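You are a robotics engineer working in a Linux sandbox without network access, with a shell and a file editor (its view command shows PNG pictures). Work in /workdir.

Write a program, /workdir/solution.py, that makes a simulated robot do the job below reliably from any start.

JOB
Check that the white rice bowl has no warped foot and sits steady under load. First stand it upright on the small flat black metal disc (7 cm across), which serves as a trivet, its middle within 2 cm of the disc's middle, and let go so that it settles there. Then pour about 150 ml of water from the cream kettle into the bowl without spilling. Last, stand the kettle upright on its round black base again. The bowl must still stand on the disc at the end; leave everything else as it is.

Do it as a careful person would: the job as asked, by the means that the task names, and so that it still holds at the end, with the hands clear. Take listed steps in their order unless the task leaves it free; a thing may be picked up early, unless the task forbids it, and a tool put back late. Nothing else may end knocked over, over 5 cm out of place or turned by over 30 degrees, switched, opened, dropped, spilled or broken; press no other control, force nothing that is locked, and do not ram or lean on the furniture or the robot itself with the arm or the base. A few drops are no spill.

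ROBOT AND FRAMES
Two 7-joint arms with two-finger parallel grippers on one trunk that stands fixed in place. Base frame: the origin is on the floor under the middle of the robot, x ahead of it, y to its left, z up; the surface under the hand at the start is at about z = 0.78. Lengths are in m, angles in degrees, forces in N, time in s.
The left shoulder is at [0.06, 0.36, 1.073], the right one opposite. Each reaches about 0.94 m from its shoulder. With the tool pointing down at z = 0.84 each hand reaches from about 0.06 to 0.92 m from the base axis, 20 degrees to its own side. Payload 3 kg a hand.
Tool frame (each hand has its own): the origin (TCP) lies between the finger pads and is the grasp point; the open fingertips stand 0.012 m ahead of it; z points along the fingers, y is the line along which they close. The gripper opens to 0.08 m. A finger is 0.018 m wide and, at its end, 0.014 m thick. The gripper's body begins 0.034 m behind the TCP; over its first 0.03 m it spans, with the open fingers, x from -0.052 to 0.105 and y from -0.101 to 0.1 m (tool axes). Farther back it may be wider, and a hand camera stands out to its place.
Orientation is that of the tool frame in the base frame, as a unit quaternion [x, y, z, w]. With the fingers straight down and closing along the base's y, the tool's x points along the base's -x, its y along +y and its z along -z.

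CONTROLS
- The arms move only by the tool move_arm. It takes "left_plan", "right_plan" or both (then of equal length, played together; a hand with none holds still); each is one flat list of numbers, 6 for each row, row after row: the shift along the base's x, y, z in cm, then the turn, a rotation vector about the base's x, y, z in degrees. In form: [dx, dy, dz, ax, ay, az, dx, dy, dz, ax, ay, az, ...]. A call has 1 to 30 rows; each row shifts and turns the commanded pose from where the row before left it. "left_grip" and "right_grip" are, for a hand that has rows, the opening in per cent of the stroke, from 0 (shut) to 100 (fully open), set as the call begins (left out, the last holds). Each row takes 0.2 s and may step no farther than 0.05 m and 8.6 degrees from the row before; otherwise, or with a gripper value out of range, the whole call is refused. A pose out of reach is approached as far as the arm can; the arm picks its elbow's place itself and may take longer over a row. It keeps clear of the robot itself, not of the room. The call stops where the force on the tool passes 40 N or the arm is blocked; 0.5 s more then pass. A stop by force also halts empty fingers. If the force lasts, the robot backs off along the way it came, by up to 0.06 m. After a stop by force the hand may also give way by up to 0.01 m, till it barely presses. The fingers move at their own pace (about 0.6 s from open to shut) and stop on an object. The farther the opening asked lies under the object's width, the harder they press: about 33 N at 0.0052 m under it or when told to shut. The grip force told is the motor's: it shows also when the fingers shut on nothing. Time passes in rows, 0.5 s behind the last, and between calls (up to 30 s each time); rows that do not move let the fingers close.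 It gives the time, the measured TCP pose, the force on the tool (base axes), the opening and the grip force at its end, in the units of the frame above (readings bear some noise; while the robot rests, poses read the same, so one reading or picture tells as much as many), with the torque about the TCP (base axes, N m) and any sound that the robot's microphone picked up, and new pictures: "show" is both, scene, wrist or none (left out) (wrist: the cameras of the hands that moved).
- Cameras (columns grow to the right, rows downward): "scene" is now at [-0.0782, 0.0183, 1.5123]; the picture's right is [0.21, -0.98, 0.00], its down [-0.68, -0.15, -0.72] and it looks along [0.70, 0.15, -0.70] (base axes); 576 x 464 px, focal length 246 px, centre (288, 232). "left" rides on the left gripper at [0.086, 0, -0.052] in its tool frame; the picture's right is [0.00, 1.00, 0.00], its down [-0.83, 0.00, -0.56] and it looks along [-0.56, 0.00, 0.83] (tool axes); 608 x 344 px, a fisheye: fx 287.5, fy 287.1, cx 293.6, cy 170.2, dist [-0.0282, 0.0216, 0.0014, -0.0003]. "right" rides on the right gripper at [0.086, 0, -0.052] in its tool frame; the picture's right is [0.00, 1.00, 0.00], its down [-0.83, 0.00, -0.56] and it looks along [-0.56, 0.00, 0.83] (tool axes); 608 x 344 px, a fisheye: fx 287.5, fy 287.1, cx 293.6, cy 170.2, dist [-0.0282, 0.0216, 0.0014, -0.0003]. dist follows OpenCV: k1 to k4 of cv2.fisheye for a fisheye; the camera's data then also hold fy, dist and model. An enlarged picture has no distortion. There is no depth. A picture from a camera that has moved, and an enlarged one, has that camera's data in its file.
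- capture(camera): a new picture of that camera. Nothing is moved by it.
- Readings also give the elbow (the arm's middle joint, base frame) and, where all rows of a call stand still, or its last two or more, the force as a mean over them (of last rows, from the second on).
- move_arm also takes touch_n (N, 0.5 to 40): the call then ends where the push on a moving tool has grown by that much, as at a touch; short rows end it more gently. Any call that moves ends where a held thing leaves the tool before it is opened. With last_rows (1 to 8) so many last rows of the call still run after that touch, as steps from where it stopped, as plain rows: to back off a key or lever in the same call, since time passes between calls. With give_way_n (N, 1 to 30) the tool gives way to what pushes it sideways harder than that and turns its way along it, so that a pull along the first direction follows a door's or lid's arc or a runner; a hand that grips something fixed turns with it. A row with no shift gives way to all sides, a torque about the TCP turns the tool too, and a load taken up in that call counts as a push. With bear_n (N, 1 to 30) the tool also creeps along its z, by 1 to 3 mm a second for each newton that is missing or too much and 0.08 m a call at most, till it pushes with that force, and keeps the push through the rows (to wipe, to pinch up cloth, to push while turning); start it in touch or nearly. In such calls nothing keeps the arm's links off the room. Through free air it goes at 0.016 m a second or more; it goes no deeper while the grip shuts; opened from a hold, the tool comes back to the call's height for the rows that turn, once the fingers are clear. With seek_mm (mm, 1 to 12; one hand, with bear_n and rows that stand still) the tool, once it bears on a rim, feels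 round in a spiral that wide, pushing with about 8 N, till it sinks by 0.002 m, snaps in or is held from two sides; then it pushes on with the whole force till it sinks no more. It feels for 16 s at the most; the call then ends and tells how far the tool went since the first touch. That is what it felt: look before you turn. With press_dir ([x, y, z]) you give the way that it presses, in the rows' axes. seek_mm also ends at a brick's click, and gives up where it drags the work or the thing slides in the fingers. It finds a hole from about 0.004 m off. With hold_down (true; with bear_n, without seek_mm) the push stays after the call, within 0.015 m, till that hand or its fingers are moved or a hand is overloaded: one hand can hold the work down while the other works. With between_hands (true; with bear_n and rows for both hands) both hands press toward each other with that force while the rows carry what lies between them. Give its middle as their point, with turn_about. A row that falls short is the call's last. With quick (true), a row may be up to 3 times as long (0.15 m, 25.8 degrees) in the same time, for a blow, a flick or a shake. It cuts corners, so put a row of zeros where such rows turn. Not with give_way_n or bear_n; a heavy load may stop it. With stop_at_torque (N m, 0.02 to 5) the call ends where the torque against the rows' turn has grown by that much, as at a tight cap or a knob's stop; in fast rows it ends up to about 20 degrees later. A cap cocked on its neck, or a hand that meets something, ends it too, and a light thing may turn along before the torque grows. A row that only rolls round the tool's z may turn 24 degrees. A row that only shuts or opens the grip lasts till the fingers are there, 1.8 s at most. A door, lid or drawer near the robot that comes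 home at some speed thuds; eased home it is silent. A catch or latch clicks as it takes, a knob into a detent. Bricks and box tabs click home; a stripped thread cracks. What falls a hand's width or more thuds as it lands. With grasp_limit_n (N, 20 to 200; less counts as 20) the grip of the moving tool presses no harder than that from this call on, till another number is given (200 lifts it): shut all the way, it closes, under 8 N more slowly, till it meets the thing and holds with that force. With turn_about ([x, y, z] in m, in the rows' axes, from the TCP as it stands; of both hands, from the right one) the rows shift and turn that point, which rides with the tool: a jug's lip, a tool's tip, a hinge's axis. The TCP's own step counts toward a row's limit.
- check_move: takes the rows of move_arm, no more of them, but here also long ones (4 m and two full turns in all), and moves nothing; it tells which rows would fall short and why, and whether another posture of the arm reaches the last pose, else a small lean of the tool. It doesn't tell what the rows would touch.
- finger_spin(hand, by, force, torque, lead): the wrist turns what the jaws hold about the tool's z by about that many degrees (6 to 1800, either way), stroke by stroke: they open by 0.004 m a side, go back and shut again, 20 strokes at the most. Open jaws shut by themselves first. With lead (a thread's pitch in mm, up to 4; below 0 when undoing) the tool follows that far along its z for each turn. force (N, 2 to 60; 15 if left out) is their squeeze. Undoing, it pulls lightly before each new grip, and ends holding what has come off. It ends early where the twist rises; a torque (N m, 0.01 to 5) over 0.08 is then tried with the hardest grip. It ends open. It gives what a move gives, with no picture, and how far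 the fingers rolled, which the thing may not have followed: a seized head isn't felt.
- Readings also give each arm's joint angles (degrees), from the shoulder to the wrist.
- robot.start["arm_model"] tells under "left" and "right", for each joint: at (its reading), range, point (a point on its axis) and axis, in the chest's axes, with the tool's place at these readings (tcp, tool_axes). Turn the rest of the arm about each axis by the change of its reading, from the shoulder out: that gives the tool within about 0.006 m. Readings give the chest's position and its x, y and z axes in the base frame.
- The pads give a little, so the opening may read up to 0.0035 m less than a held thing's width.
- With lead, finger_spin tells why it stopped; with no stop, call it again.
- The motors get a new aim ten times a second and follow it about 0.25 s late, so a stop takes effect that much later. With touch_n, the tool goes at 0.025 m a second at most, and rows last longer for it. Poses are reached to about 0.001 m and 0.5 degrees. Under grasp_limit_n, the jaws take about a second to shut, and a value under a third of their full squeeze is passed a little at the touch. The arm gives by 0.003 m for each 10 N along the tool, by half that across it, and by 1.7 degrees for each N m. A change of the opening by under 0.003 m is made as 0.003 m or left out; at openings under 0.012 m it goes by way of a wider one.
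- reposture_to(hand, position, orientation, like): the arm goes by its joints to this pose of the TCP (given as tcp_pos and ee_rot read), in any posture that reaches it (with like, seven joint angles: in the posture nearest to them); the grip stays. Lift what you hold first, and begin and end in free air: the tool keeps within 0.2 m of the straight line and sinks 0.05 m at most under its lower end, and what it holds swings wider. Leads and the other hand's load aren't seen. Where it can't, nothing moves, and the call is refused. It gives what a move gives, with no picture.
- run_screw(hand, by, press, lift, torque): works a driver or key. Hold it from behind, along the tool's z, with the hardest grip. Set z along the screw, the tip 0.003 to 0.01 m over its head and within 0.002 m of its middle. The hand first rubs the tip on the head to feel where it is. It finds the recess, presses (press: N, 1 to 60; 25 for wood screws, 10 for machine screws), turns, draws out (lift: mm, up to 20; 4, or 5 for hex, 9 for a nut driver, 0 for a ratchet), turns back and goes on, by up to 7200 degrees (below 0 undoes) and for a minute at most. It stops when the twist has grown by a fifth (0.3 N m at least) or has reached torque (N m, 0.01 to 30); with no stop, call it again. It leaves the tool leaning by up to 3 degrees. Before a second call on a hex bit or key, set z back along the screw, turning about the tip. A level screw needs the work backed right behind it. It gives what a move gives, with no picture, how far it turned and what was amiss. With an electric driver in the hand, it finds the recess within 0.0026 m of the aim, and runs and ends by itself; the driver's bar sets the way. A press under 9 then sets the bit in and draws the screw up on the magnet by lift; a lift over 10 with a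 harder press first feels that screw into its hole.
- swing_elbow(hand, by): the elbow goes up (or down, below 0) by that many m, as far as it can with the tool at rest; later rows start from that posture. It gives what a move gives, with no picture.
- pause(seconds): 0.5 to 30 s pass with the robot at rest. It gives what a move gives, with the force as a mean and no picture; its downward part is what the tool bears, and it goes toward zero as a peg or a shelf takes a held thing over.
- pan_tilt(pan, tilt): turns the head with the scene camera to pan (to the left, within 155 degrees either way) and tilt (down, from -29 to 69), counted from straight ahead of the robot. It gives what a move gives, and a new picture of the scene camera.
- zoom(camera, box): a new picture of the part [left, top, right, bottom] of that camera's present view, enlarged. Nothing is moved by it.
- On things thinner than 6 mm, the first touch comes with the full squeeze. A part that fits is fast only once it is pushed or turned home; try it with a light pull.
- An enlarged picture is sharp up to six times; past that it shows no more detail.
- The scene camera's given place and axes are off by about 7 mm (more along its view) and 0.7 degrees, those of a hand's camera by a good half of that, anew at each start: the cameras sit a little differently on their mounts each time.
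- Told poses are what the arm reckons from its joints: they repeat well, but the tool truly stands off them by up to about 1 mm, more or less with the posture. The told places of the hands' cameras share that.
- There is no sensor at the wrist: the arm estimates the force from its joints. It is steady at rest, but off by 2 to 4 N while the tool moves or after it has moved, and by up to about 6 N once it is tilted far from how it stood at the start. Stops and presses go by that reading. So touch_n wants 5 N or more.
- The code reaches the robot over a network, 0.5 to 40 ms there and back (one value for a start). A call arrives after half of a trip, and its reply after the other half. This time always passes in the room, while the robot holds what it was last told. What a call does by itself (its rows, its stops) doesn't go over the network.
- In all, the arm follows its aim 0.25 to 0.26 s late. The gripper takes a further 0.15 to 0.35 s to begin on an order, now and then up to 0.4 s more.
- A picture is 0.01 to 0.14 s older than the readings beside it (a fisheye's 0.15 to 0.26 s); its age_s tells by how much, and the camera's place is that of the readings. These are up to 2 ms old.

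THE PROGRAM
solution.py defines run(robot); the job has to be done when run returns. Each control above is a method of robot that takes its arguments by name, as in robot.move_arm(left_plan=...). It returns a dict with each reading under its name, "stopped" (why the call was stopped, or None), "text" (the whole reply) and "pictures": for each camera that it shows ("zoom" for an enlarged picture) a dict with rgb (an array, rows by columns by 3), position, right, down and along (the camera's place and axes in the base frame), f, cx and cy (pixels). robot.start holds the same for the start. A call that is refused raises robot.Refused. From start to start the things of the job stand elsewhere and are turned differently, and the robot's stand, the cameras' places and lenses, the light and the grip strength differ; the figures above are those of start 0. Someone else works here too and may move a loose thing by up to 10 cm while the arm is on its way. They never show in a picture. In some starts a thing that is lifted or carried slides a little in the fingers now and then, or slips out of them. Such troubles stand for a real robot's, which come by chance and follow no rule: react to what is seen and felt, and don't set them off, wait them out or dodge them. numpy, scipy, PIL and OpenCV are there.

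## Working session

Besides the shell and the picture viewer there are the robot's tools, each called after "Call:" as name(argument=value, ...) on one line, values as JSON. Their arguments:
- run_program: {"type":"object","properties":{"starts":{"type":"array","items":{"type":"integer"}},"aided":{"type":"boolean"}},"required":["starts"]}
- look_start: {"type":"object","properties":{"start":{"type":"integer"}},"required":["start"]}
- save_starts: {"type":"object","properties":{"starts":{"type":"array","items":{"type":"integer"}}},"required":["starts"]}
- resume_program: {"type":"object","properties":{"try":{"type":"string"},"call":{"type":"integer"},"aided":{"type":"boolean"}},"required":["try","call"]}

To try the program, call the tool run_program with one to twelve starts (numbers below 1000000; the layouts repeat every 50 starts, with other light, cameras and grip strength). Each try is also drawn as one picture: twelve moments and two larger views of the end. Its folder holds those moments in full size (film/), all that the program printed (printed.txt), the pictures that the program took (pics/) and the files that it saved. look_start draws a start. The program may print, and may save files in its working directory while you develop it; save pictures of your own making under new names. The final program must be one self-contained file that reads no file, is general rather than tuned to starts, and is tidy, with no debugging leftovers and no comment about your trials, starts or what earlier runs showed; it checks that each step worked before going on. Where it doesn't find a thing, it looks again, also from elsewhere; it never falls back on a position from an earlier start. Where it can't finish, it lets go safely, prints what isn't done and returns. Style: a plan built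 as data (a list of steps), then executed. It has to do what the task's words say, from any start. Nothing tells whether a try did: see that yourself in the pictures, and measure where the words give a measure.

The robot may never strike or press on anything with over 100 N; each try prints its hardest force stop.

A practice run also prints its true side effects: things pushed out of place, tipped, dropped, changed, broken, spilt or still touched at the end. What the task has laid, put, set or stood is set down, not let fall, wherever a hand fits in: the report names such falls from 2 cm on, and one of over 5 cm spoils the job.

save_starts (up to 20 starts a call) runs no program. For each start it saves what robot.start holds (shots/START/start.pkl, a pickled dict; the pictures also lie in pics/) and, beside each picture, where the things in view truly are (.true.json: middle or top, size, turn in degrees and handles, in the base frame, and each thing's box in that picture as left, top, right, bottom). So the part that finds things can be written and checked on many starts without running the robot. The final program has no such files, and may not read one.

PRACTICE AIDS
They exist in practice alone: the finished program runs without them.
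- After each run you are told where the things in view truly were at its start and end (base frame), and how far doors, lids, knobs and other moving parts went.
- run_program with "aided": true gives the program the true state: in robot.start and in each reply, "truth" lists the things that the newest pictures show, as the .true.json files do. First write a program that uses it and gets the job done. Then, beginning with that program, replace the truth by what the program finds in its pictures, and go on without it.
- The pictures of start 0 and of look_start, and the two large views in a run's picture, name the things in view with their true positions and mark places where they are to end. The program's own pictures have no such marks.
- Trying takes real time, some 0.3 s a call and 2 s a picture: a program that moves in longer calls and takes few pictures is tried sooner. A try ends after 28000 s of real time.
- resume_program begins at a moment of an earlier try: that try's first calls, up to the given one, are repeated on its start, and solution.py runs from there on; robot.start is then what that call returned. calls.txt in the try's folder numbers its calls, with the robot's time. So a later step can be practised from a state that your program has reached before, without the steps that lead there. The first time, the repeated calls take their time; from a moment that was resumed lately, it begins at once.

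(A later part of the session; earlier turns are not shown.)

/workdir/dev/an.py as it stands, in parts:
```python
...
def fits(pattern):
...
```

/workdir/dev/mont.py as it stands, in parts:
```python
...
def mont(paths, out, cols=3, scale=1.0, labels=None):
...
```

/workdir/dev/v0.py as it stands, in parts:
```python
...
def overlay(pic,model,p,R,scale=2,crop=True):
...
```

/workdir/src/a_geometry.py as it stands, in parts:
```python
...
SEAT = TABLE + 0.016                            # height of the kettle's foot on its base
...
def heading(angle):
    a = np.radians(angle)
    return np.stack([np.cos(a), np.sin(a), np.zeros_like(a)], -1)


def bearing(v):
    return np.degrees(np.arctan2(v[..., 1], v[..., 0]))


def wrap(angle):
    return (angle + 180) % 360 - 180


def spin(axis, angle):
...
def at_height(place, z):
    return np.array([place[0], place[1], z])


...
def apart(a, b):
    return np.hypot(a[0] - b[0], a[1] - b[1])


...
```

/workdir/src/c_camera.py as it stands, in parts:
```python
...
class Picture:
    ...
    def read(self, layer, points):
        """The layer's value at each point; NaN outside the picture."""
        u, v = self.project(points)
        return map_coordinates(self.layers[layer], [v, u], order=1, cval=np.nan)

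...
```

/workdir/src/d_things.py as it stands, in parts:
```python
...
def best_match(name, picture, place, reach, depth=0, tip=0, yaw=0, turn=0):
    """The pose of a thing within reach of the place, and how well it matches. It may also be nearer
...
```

Call:
resume_program(try="030_start121", call=41, aided=true)

```text
start 121: the program ran to its end; ended at 342 s after 160 calls; force stops 0; side effects: none; picture: runs/032_start121/film.png
truly, at the start (base frame, m): rice bowl middle [0.638, -0.031, 0.812], turned -56.0 degrees; burner cap middle [0.419, -0.148, 0.788], turned -13.0 degrees; kettle middle [0.79, -0.299, 0.894], turned -90.0 degrees; urn tap lever middle [0.535, -0.56, 0.953], turned to 0.0 degrees (shut 0.0, open 60.0); sponge middle [0.53, -0.3, 0.795]; urn heat dial middle [0.582, -0.5, 0.831], turned to 180.0 degrees (shut 180.0, open 0.0); urn lid middle [0.691, -0.56, 1.187], turned -90.0 degrees; kettle switch middle [0.693, -0.323, 0.818], turned to -0.0 degrees (shut 0.0, open 14.0); tea towel middle [0.371, -0.603, 0.781], its own corners [[0.291, -0.45, 0.782], [0.289, -0.746, 0.781], [0.442, -0.753, 0.781], [0.444, -0.457, 0.782]], 100% lying open; kettle lid middle [0.791, -0.271, 0.995], turned to -0.0 degrees (shut 0.0, open 82.0); urn middle [0.665, -0.56, 0.975], turned -90.0 degrees; tea table right drawer middle [0.416, -0.48, 0.666], slid to 0.0 (shut 0.0, open 0.32)
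truly, at the end (base frame, m): rice bowl middle [0.413, -0.145, 0.828], turned -91.0 degrees; burner cap middle [0.419, -0.148, 0.788], turned -13.0 degrees; kettle middle [0.812, -0.293, 0.894], turned -34.0 degrees; kettle lid middle [0.79, -0.277, 0.995], turned to -0.0 degrees (shut 0.0, open 82.0); kettle switch middle [0.779, -0.386, 0.818], turned to 0.0 degrees (shut 0.0, open 14.0); kettle base middle [0.79, -0.271, 0.791], turned -90.0 degrees; mug middle [0.851, -0.035, 0.828], turned -86.0 degrees; urn middle [0.665, -0.56, 0.975], turned -90.0 degrees; sponge middle [0.53, -0.3, 0.795]; urn heat dial middle [0.582, -0.5, 0.831], turned to 180.0 degrees (shut 180.0, open 0.0); urn tap lever middle [0.535, -0.56, 0.953], turned to 0.0 degrees (shut 0.0, open 60.0); microwave power dial middle [0.59, 0.547, 0.974], turned to 180.0 degrees (shut 0.0, open 180.0); mug middle [0.846, 0.091, 0.828], turned -103.0 degrees
truly, parts that move: urn tap lever turns from 0 (shut) to 60 (open) degrees: 0 at the start, 0 to 0 on the way, 0 at the end; urn heat dial turns from 180 (shut) to 0 (open) degrees: 180 at the start, 180 to 180 on the way, 180 at the end; kettle switch turns from 0 (shut) to 14 (open) degrees: -0 at the start, -0 to -0 on the way, 0 at the end; kettle lid turns from 0 (shut) to 82 (open) degrees: -0 at the start, -0 to 5.2 on the way, -0 at the end; tea table right drawer slides from 0 (shut) to 320 (open) mm: 0 at the start, 0 to 0 on the way, 0 at the end; microwave power dial turns from 0 (shut) to 180 (open) degrees: 180 at the start, 180 to 180 on the way, 180 at the end
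{'lift': 3} at 90: -14 fz 0 t0 |  at 76: 14 fz -1 t0
{'lift': 3, 'dip': 65} at 90: -14 fz -1 t0 |  at 76: 18 fz 0 t0
{'dip': 65} at 94: -8 fz 0 t0 |  at 86: 9 fz 0 t0
{'lift': 3, 'off': (3, -3, 0)} at 95: -13 fz -0 t1 |  at 82: 33 fz -1 t0
{'lift': 3, 'dip': 65, 'off': (3, -3, 0)} at 115: -18 fz 0 t2 |  at 97: 30 fz -2 t0
{'dip': 65, 'off': (3, -3, 0)} at 127: -7 fz 1 t1 |  at 120: 14 fz -1 t0
{'lift': 6, 'off': (3, -3, 0)} at 134: -10 fz 0 t0 |  at 124: 17 fz 0 t0
{'lift': 6, 'dip': 65, 'off': (-3, 3, 0)} at 141: -32 fz -1 t0 |  at 109: 31 fz -0 t0
{'lift': 3, 'dip': 55, 'off': (3, -3, 0)} at 140: -31 fz -3 t0 |  at 109: 31 fz -1 t0
{'lift': 3, 'turn': 8, 'off': (3, -3, 0)} at 140: -25 fz -1 t0 |  at 115: 31 fz -0 t0
```

```bash
cd /workdir; export OMP_NUM_THREADS=1; cat > /tmp/t.py <<'P'
exec(open('/workdir/dev/an.py').read())
E=[e for p in ('030_start121','030_start109','030_start137','028_start101') for e in fits(p) if 'twist/look' in e['line']][1::2]
print(len(E))
ims=[]
for e in [E[i] for i in (0,2,5,7,8,9,10,11,3)]:
    k=e['T']['kettle']; foot=at_height(np.array(k['handles'][0])-0.125*heading(k['yaw']),SEAT)
    ims.append(cv2.resize(overlay(e['P'],kettle_model,foot,spin(2,k['yaw']+180),2,False),(640,362),interpolation=cv2.INTER_AREA))
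mont(ims,'/tmp/m.png',3)
P
python /tmp/t.py
```

```text
12
```

View /tmp/m.png

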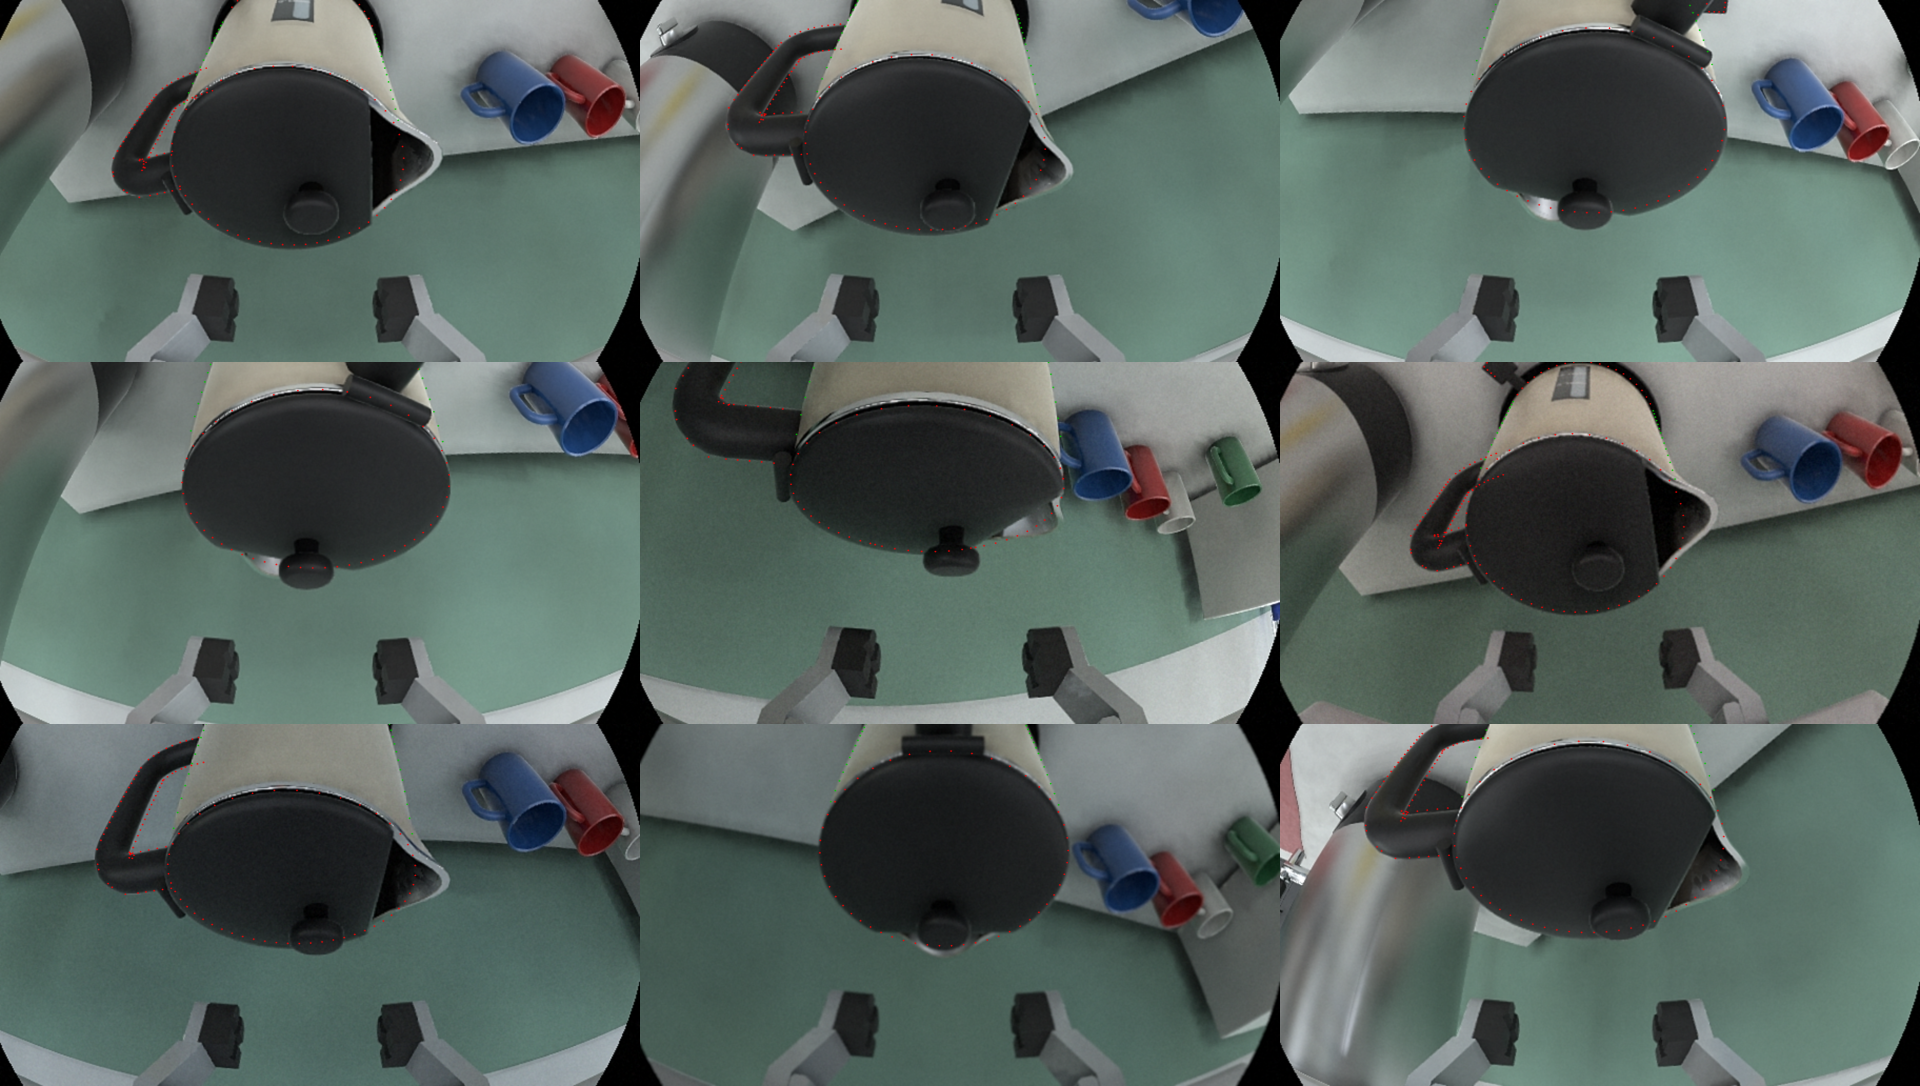

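```bash
cd /workdir; export OMP_NUM_THREADS=1; cat > /tmp/t.py <<'P'
exec(open('/workdir/dev/an.py').read())
E=[e for p in ('030',) for e in fits(p) if 'twist/look' in e['line']]
ims=[]
for k0,name in ((0,'over'),(1,'near')):
  out=[]
  for e in E[k0::2]:
    k=e['T']['kettle']; foot=at_height(np.array(k['handles'][0])-0.125*heading(k['yaw']),SEAT); sp=k['yaw']+180
    for off in (-15,15):
        p,R,q=best_match('kettle',e['P'],foot+[0.004,-0.004,0],0.02,yaw=sp+off,turn=30)
        out.append('%.0f:%.0f/%.0f(%.2f)'%(wrap(sp),wrap(bearing(R[:,0])-sp),1000*apart(p,foot),q))
    if k0==0: ims.append(cv2.resize(overlay(e['P'],kettle_model,p,R,2,False),(480,272),interpolation=cv2.INTER_AREA))
  print(name,' '.join(out))
mont(ims[:12],'/tmp/m.png',4)
P
python /tmp/t.py
```

```text
over 90:-1/1(0.71) 90:-1/1(0.71) -13:-1/1(0.61) -13:-1/1(0.61) 90:-2/3(0.33) 90:-2/3(0.33) 90:-0/1(0.60) 90:-0/1(0.60) 90:-0/2(0.66) 90:-0/2(0.66) 78:-0/3(0.68) 78:-0/3(0.68) 51:1/1(0.50) 51:1/1(0.50) 29:-0/3(0.48) 29:-0/3(0.48) 32:0/1(0.50) 32:0/1(0.50) -16:-1/1(0.59) -16:-1/1(0.59) -25:-16/1(0.46) -25:26/1(0.46) -31:-11/1(0.47) -31:14/1(0.45) 90:0/3(0.46) 90:0/3(0.46) 90:0/3(0.67) 90:0/3(0.67)
near 90:-0/1(0.54) 90:-0/1(0.54) -13:-22/1(0.42) -13:27/1(0.43) 90:-0/2(0.44) 90:-0/2(0.44) 90:-1/2(0.54) 90:-1/2(0.54) 90:-0/2(0.53) 90:-0/2(0.53) 78:-0/2(0.54) 78:-0/2(0.54) 51:1/1(0.43) 51:1/1(0.43) 29:-2/2(0.45) 29:-2/2(0.45) 32:2/0(0.35) 32:32/1(0.35) -16:0/1(0.39) -16:0/1(0.39) -25:-43/1(0.40) -25:19/1(0.32) -31:-0/0(0.33) -31:19/0(0.33) 90:-0/2(0.33) 90:-0/2(0.33) 90:0/3(0.58) 90:0/3(0.58)
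```

View /tmp/m.png

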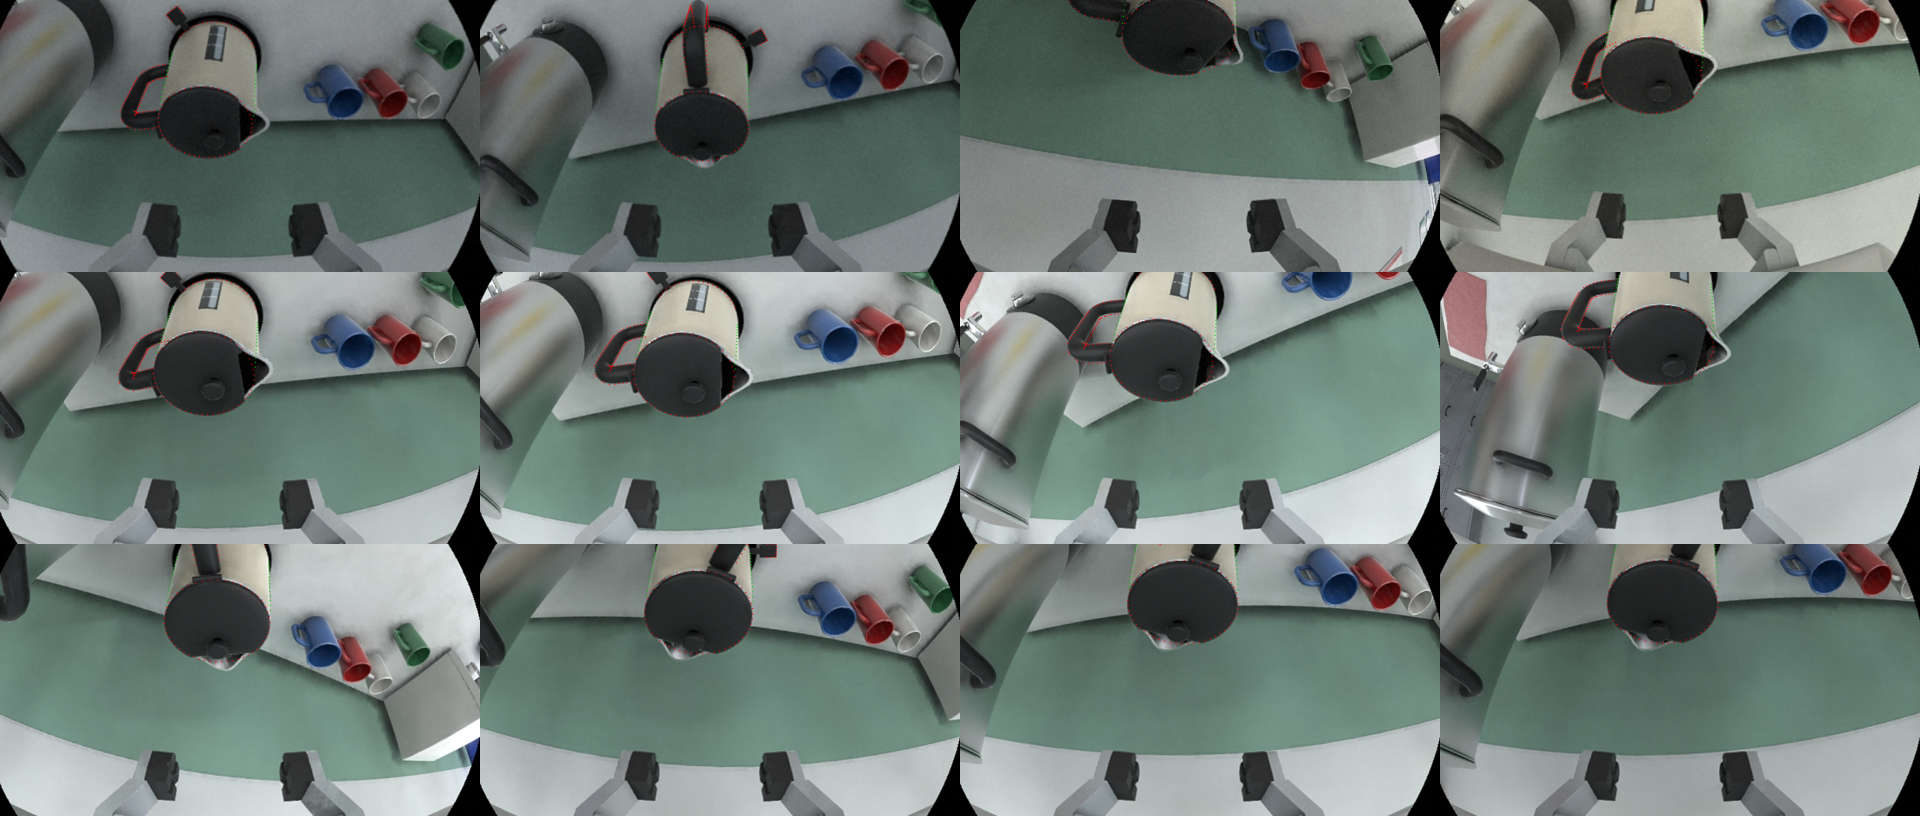

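```bash
cd /workdir && ls src dev && wc -l src/*.py && cat src/A*.py src/B*.py
```

```text
dev:
__pycache__
an.py
bf.py
cam.py
e1.py
e2.py
e3.py
e4.py
e5.py
e6.py
e7.py
e8.py
e9.py
ed.py
kin.py
layouts.py
lib.py
logs.py
mont.py
plan1.py
plan2.py
plan3.py
plan4.py
plan5.py
proto.py
rep.py
s2.py
shape.py
shim.py
summ.py
sv.py
v0.py
v1.py
v2.py
w0.py
w1.py
x1.py
x2.py
x3.py
x4.py
x5.py
x6.py

src:
a_geometry.py
b_arm.py
c_camera.py
d_things.py
e_rig.py
f_routes.py
g_job.py
  147 src/a_geometry.py
  178 src/b_arm.py
  103 src/c_camera.py
  180 src/d_things.py
   95 src/e_rig.py
  100 src/f_routes.py
  364 src/g_job.py
 1167 totalcat: 'src/A*.py': No such file or directory
cat: 'src/B*.py': No such file or directory
```

```bash
cd /workdir && cat src/C*.py src/D*.py
```

```text
cat: 'src/C*.py': No such file or directory
cat: 'src/D*.py': No such file or directory
```

```bash
cd /workdir && cat src/E*.py src/F*.py
```

```text
cat: 'src/E*.py': No such file or directory
cat: 'src/F*.py': No such file or directory
```

```bash
cd /workdir && cat src/G*.py; cat dev/shim.py; cat dev/ed.py; cat build.sh
```

```text
# ---- development shim: logs pictures, fits and truth
import pickle, sys, time
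class Spy:
    def __init__(s, robot): s.r=robot; s.n=0; s.start=robot.start; s.Refused=robot.Refused; s.T={}; s.last=robot.start; s.log=[]; s.job=None; s.free={'rice bowl':1,'kettle':1}; s.note(robot.start)
    def note(s, rep):
        if 'left_tcp_pos' in rep: s.last=rep
        if s.job and s.job.load: s.free[{'bowl':'rice bowl','kettle':'kettle'}[s.job.load]]=0
        for t in rep.get('truth') or []:
            if 'centre' not in t or t['name']=='mug': continue
            n=t['name']; old=s.T.get(n)
            if old and n in ('rice bowl','burner cap','kettle base','sponge') and s.free.get(n,1) and np.linalg.norm(np.subtract(t['centre'],old['centre']))>0.006:
                print('MOVED',n,old['centre'],t['centre'],'call',s.n,'t',s.last['t'],np.round([np.linalg.norm(np.subtract(s.last[h+'_tcp_pos'],t['centre'])) for h in HANDS],2))
            if n=='rice bowl' and s.job and s.job.load!='bowl': s.free[n]=1
            s.T[n]=t
    def __getattr__(s, name):
        def call(**k):
            rep=getattr(s.r,name)(**k); s.n+=1
            s.note(rep)
            if rep.get('sound'): print('SOUND',s.n,rep['sound'])
            if rep.get('stopped') and 'as was asked' not in rep['stopped']: print('STOP',s.n,rep['stopped'])
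            if name=='move_arm' and 'out of reach' in rep['text']: print('SHORT',s.n,[l[:200] for l in rep['text'].split('\n') if 'out of reach' in l],[rep[h+'_joint angles'] for h in HANDS if h+'_plan' in k])
            if k.get('touch_n')==12: print('seat',rep['stopped'] and 'touch',[rep[h+'_ft_force'][2] for h in HANDS if h+'_plan' in k],end='; ')
            return rep
        return call
def record(tag,pic,**k):
    if not hasattr(pic,'rec'): pic.rec=dict(pic.data); pic.rec['rgb']=np.asarray(pic.data['rgb'])
    f=sys._getframe(2); names=[]
    while f: names.append(f.f_code.co_name); f=f.f_back
    line='/'.join(n for n in names[::-1] if hasattr(Job,n))
    SPY.log.append(dict(tag=tag,line=line,pic=pic.rec,eye=pic.eye,axes=pic.axes,T=dict(SPY.T),call=SPY.n,rd={k:v for k,v in SPY.last.items() if k not in('pictures','truth','text','arm_model')},**k))
_fit=fit
def fit(picture,model,pose,spans,*a):
    r=_fit(picture,model,pose,spans,*a)
    if model is not pads_model: record(model.__name__[:-6],picture,result=r,guess=pose(*np.zeros(len(spans))),spans=list(spans))
    return r
_water=water_in
def water_in(picture,bowl):
    v=None
    try: v=_water(picture,bowl); return v
    finally: record('water',picture,result=v,guess=bowl)
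_best=best_route
def best_route(rig,scene,route,*a,**k):
    r=_best(rig,scene,route,*a,**k); NOTES.append((SPY.n,route.__name__,r[0],np.round(r[1:],2).tolist())); return r
NOTES=[]
_init=Job.__init__
def _new(self,robot): _init(self,robot); SPY.job=self
Job.__init__=_new
def _timed(name,step):
    def f(job):
        NOTES.append((SPY.n,step.__name__,SPY.last['t']))
        if step.__name__==globals().get('STOP_AT'): raise SystemExit
        return step(job)
    return f
PLAN=[(n,_timed(n,s),w) for n,s,w in PLAN]
_run=run
def run(robot):
    global SPY
    SPY=Spy(robot)
    try: _run(SPY)
    except SystemExit: pass
    finally:
        pickle.dump(dict(log=SPY.log,notes=NOTES,T=SPY.T,start={k:v for k,v in robot.start.items()}),open('log.pkl','wb')); print('end t',SPY.last['t'],'calls',SPY.n)
def sub(f,a,b):
    f='/workdir/'+f; s=open(f).read(); assert a in s,(f,a); open(f,'w').write(s.replace(a,b,1))
def between(f,a,b,new):
    f='/workdir/'+f; s=open(f).read(); i=s.index(a); j=s.index(b,i) if b else len(s); open(f,'w').write(s[:i]+new+s[j:])
A,B,C,D,E,F,G='src/a_geometry.py src/b_arm.py src/c_camera.py src/d_things.py src/e_rig.py src/f_routes.py src/g_job.py'.split()
#!/bin/bash
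# usage: build.sh [extra dev files]
cd /workdir
python - "$@" <<'P'
import glob,sys
parts=[open(f).read().strip('\n') for f in sorted(glob.glob('src/*.py'))+sys.argv[1:]]
open('solution.py','w').write('\n\n\n'.join(parts)+'\n')
P
python -c "import solution" && wc -l solution.pycat: 'src/G*.py': No such file or directory
```

```bash
cd /workdir && cat src/a_*.py src/b_*.py
```

```text
"""Stand the rice bowl on the trivet, pour 150 ml of water into it, put the kettle back.

Lengths are in m and angles in degrees, in the base frame unless a tool frame is named.
A pose is a pair (position, rotation matrix); most helpers also take stacks of them.
"""
from contextlib import suppress
from types import SimpleNamespace

import cv2
import numpy as np
from scipy.ndimage import distance_transform_edt, map_coordinates
from scipy.spatial.transform import Rotation

TABLE = 0.78
UP = np.array([0.0, 0.0, 1.0])
HANDS = ("left", "right")
SIDE = {"left": 1, "right": -1}

BOWL_RADIUS, BOWL_HEIGHT = 0.065, 0.063
PINCH_RADIUS, PINCH_HEIGHT, PINCH_DIP = 0.0585, 0.049, 73
DISC_RADIUS, DISC_HEIGHT = 0.035, 0.0165
SEAT = TABLE + 0.016                            # height of the kettle's foot on its base
KNOB_OUT, KNOB_HEIGHT = 0.013, 0.224            # from the middle of the kettle's foot
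HOOK_OUT, HOOK_HEIGHT = 0.102, 0.105
LIP = np.array([0.0775, 0.0, 0.184])
BAR, BAR_IN_HAND = np.array([-0.125, 0.0, 0.113]), np.array([0.009, 0.0, -0.019])
WEDGED = 9.5                                    # how far the upright kettle leans forward in the hand
LAST_DIP = 106
RANDOM = np.random.default_rng(0)


class Trouble(Exception):
    """A step cannot be finished."""


class OutOfReach(Trouble):
    """The hand ended short of its aim."""


# ---------------------------------------------------------------- geometry

def heading(angle):
    a = np.radians(angle)
    return np.stack([np.cos(a), np.sin(a), np.zeros_like(a)], -1)


def bearing(v):
    return np.degrees(np.arctan2(v[..., 1], v[..., 0]))


def wrap(angle):
    return (angle + 180) % 360 - 180


def spin(axis, angle):
    a = np.radians(angle)
    i, j = (axis + 1) % 3, (axis + 2) % 3
    R = np.zeros(np.shape(a) + (3, 3))
    R[..., axis, axis] = 1
    R[..., i, i] = R[..., j, j] = np.cos(a)
    R[..., j, i], R[..., i, j] = np.sin(a), -np.sin(a)
    return R


def tool_axes(yaw, dip, roll=0):
    """Fingers toward yaw and dip below level; at roll 0 the camera is on top."""
    level = np.array([[0.0, 0.0, 1.0], [0.0, -1.0, 0.0], [1.0, 0.0, 0.0]])
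    return spin(2, yaw) @ spin(1, dip) @ level @ spin(2, roll)


def at_height(place, z):
    return np.array([place[0], place[1], z])


def raised(pose, by):
    return pose[0] + by * UP, pose[1]


def backed(pose, by):
    return pose[0] - by * pose[1][..., 2], pose[1]


def apart(a, b):
    return np.hypot(a[0] - b[0], a[1] - b[1])


def tilt(R):
    return np.degrees(np.arccos(np.minimum(R[..., 2, 2], 1)))


def dip_of(R):
    return np.degrees(np.arctan2(-R[2, 2], R[2, 0]))


def unit(v):
    return v / np.linalg.norm(v, axis=-1, keepdims=True)


def swing(a, b):
    """The least rotation that takes the direction a to the direction b, if they are near."""
    return Rotation.from_rotvec(np.cross(unit(a), unit(b))).as_matrix()


def vectors(*parts):
    return np.stack(np.broadcast_arrays(*parts), -1)


def ring(radius, z, count):
    return radius * heading(np.arange(count) * 360 / count) + z * UP


def home_pose(hand):
    """High up at the arm's own side, out of the head's view of the counter."""
    return np.array([0.32, 0.52 * SIDE[hand], 1.28]), tool_axes(0, 90, 180)


def pinch_pose(foot, yaw, roll):
    """Fingers astride the wall of a bowl, on the side opposite yaw."""
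    return foot + PINCH_HEIGHT * UP - PINCH_RADIUS * heading(yaw), tool_axes(yaw, PINCH_DIP, roll)


def knob_pose(foot, spout, yaw, dip):
    """Fingers round the lid's knob of a kettle whose spout points that way."""
    return foot + KNOB_HEIGHT * UP + KNOB_OUT * heading(spout), tool_axes(yaw, dip, 180)


def hook_pose(foot, spout):
    """Level fingers that shut round the handle, with its bar caught behind the pads."""
    return foot + HOOK_HEIGHT * UP - HOOK_OUT * heading(spout), tool_axes(spout, 0)


def hooked_kettle(lean, slide=0.0, swivel=0.0, roll=0.0):
    """The pose of the hooked kettle in the tool frame."""
    R = tool_axes(0, -lean, roll).swapaxes(-1, -2) @ spin(2, swivel)
    return BAR_IN_HAND - R @ BAR - R[..., 2] * np.asarray(slide)[..., None], R


def usual_hang(dip):
    """The hooked kettle swings back in the hand in two stages as the hand tips forward."""
    return hooked_kettle(np.interp(dip, [57, 71, 81, 94], [WEDGED, -4, -4, -17]))


def pour_pose(bowl, yaw, dip, hang):
    """The lip a little short of the bowl's middle, as low as the kettle's foot allows."""
    R = tool_axes(yaw, dip)
    z = TABLE + np.interp(tilt(R @ hang[1]), [45, 55, 70, 78], [0.2, 0.16, 0.132, 0.12])
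    return vectors(bowl[0], bowl[1], z) - 0.026 * heading(yaw) - R @ (hang[0] + hang[1] @ LIP), R
# ---------------------------------------------------------------- arm model and route planning

def rods(*parts):
    """Balls (centres, radii) along rods given as (one end, other end, radius, count)."""
    centres = [a + (b - a) * s for a, b, _, n in parts for s in np.linspace(0, 1, n)]
    return np.stack(centres, -2), np.array([r for _, _, r, n in parts for _ in range(n)])


def tool_rods(*parts):
    return rods(*[(np.array(a), np.array(b), r, n) for a, b, r, n in parts])


GRIPPER = (((0, 0, -0.215), (0, 0, -0.11), 0.05, 3), ((-0.05, 0, -0.125), (0.05, 0, -0.125), 0.04, 2),
           ((0, -0.075, -0.066), (0, 0.075, -0.066), 0.034, 5), ((0.09, 0, -0.06), (0.09, 0, -0.06), 0.028, 1))
PALM = tool_rods(*GRIPPER)
OPEN_HAND = tool_rods(*GRIPPER, ((0, -0.04, -0.005), (0, 0.04, -0.005), 0.018, 2))


def kettle_in_hand(dip):
    p, R = usual_hang(dip)
    parts = [((0, 0, 0.075), (0, 0, 0.135), 0.07, 2), ((-0.06, 0.1, 0.02), (0.013, 0, 0.21), 0.02, 2),
             *zip(ring(0.065, 0.015, 6), ring(0.048, 0.185, 6), [0.02] * 6, [2] * 6)]
    return tool_rods(*GRIPPER, *[(p + R @ a, p + R @ b, r, n) for a, b, r, n in parts])


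def bowl_in_hand(roll):
    p, R = pinch_pose(np.zeros(3), 0, roll)
    return tool_rods(*GRIPPER, *[((c - p) @ R, (c - p) @ R, 0.02, 1) for c in ring(0.047, 0.055, 8)])


class Arm:
    """Kinematics of one arm, for many postures (rad) at once."""

    def __init__(self, start, hand):
        model = start["arm_model"][hand]
        chest, origin = np.array(start["chest axes"]).T, np.array(start["chest position"])
        axes = np.array(model["axis"]) @ chest.T
        self.hand = hand
        self.zero = np.radians(model["at"])
        self.low, self.high = np.radians(model["range"]).T
        self.low[[3, 5]] = np.radians([27, -5])     # short of a straight elbow and a straight wrist
        self.points = np.array(model["point"]) @ chest.T + origin
        self.span = np.linalg.norm(np.diff(self.points[[1, 3, 5]], axis=0), axis=1).sum()
        self.axes = axes / np.linalg.norm(axes, axis=1, keepdims=True)
        self.tcp = np.array(model["tcp"]) @ chest.T + origin
        self.tool = Rotation.from_matrix(chest @ np.array(model["tool_axes"]).T).as_matrix()

    def forward(self, q):
        """The tool's pose, and a point and the direction of each joint's axis."""
        R, shift = np.eye(3), np.zeros(q.shape[:-1] + (3,))
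        points, axes = [], []
        for i, (point, axis) in enumerate(zip(self.points, self.axes)):
            points.append(R @ point + shift)
            K, turn = np.cross(np.eye(3), axis), (q[..., i] - self.zero[i])[..., None, None]
            R = R @ (np.eye(3) + np.sin(turn) * K + (1 - np.cos(turn)) * (K @ K))
            shift = points[-1] - R @ point
            axes.append(R @ axis)
        return R @ self.tcp + shift, R @ self.tool, np.stack(points, -2), np.stack(axes, -2)

    def toward(self, q, p, R):
        """One least-motion step toward the pose, and how far off the tool was before it."""
        tcp, tool, points, axes = self.forward(q)
        error = np.concatenate([p - tcp, 0.3 * Rotation.from_matrix(R @ tool.swapaxes(1, 2)).as_rotvec()], 1)
        J = np.concatenate([np.cross(axes, tcp[:, None] - points), 0.3 * axes], 2)
        step = (J @ np.linalg.solve(J.swapaxes(1, 2) @ J + 2e-5 * np.eye(6), error[..., None]))[..., 0]
        step *= np.minimum(1, 0.4 / (np.abs(step).max(1, keepdims=True) + 1e-9))
        return np.clip(q + step, self.low, self.high), np.linalg.norm(error, axis=1)

    def glide(self, q, pose):
        """The postures along a straight move to the pose, and the worst miss on the way."""
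        p0, R0 = self.forward(q)[:2]
        turn = Rotation.from_matrix(pose[1] @ R0.swapaxes(1, 2)).as_rotvec()
        length = np.maximum(np.linalg.norm(pose[0] - p0, axis=1) / 0.07, np.linalg.norm(turn, axis=1) / 0.25)
        steps = int(np.quantile(length, 0.8)) + 1
        track, miss = [q], np.zeros(len(q))
        for s in np.arange(1, steps + 1) / steps:
            p, R = p0 + s * (pose[0] - p0), Rotation.from_rotvec(s * turn).as_matrix() @ R0
            for _ in range(3):
                q, error = self.toward(q, p, R)
            track.append(q)
            miss = np.maximum(miss, error)
        return np.array(track), miss

    def balls(self, q, shape=OPEN_HAND):
        """Balls that cover the arm from the elbow to the wrist (ball 10), then the shape in its tool frame."""
        tcp, tool, points, axes = self.forward(q)
        elbow, hinge, wrist = points[..., 3, :], axes[..., 3, :], points[..., 5, :]
        fore = axes[..., 4, :] * np.sign(((wrist - elbow) * axes[..., 4, :]).sum(-1, keepdims=True))
        bulge = -SIDE[self.hand] * axes[..., 5, :]
        centres, radii = rods((points[..., 2, :], elbow, 0.075, 1),
                              (elbow - 0.05 * hinge, elbow + 0.05 * hinge, 0.075, 2),
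                              (wrist - 0.36 * fore, wrist - 0.18 * fore, 0.065, 3),
                              (wrist - 0.18 * fore + 0.05 * bulge, wrist + 0.075 * bulge, 0.055, 4),
                              (wrist, wrist, 0.06, 1))
        held = tcp[..., None, :] + shape[0] @ tool.swapaxes(-1, -2)
        return np.concatenate([centres, held], -2), np.concatenate([radii, shape[1]])

    def obstacles(self, q):
        """Distance functions of the whole arm at rest, for the other one to keep clear of."""
        shoulder, elbow = self.forward(q)[2][[1, 3]]
        return [cluster(self.balls(q)), cluster(rods((shoulder - 0.2 * UP, shoulder, 0.1, 2), (shoulder, elbow, 0.08, 4)))]


def prism(beside, top):
    """Distance function of an upright body, from that of its outline on the counter."""
    def distance(points):
        out, over = beside(points[..., 0], points[..., 1]), points[..., 2] - top
        return np.where((out > 0) & (over > 0), np.hypot(out, over), np.maximum(out, over))
    return distance


def post(place, radius, top):
    return prism(lambda x, y: np.hypot(x - place[0], y - place[1]) - radius, top)


def block(low, high):
    """Distance function of a box."""
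    def distance(points):
        out = np.maximum(np.array(low) - points, points - np.array(high))
        return np.linalg.norm(np.maximum(out, 0), axis=-1) + np.minimum(out.max(-1), 0)
    return distance


def cluster(balls):
    """Distance function of a set of balls."""
    centres, radii = balls[0].reshape(-1, 3), np.resize(balls[1], balls[0].size // 3)

    def distance(points):
        squares = (points ** 2).sum(-1)[..., None] + (centres ** 2).sum(-1) - 2 * points @ centres.T
        return (np.sqrt(np.maximum(squares, 0)) - radii).min(-1)
    return distance


COUNTER = block((0.24, -2, 0), (2, 2, TABLE - 0.01))
KEEP_OUT = [block((0.98, -2, 0), (2, 2, 3)),                  # the wall behind the counter
            block((0.6, 0.49, 0), (2, 2, TABLE + 0.28)),      # the corner with the microwave
            post((-0.15, 0.0), 0.1, 2.0)]                     # the robot's own neck


class Trial:
    """Many variants of one arm's route, simulated side by side. Margins are in m."""

    def __init__(self, arm, q, count):
        self.arm, self.q = arm, np.tile(q, (count, 1))
        self.margin, self.cost = np.ones(count), np.zeros(count)

    def through(self, poses, shape, obstacles):
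        arm = self.arm
        for pose in poses:
            track, miss = arm.glide(self.q, pose)
            centres, radii = arm.balls(track[1:], shape)
            gaps = [(distance(centres) - radii).min((0, 2)) for distance in obstacles]
            own = post(arm.points[1], 0.08, arm.points[1][2] + 0.09)(centres[:, :, 8:]) - radii[8:]
            room = np.minimum(track[1:] - arm.low, arm.high - track[1:]).min((0, 2))
            slack = arm.span - np.linalg.norm(centres[:, :, 10] - arm.points[1], axis=-1).max(0)
            jumps = np.abs(np.diff(track, axis=0))
            margins = np.array([*gaps, own.min((0, 2)), room / 7, 1.5 * slack - 0.01,
                                (0.6 - jumps.max((0, 2))) / 4, 0.06 - 20 * miss])
            self.margin = np.minimum(self.margin, margins.min(0))
            self.cost += (np.maximum(1 - margins / 0.05, 0) ** 3).sum(0) + 0.004 * np.linalg.norm(jumps, axis=2).sum(0)
            self.q = track[-1]


def search(rate, bounds, count, rounds, guess=None):
    """The parameters within the bounds that rate best, and their rating (differential evolution)."""
    low, high = np.array(bounds, float).T
    x = RANDOM.uniform(low, high, (3 * count, len(low)))
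    if guess is not None:
        x[0] = guess
    scores = rate(*x.T)
    for k in range(rounds):
        elite = np.argsort(-scores)[:count // 6]
        a, b, c = x[RANDOM.choice(elite, (3, count))]
        new = np.clip(a + 0.6 * (b - c) + RANDOM.normal(0, 0.04 * 0.75 ** k, a.shape) * (high - low), low, high)
        x, scores = np.vstack([x[elite], new]), np.concatenate([scores[elite], rate(*new.T)])
    return x[scores.argmax()], scores.max()
```

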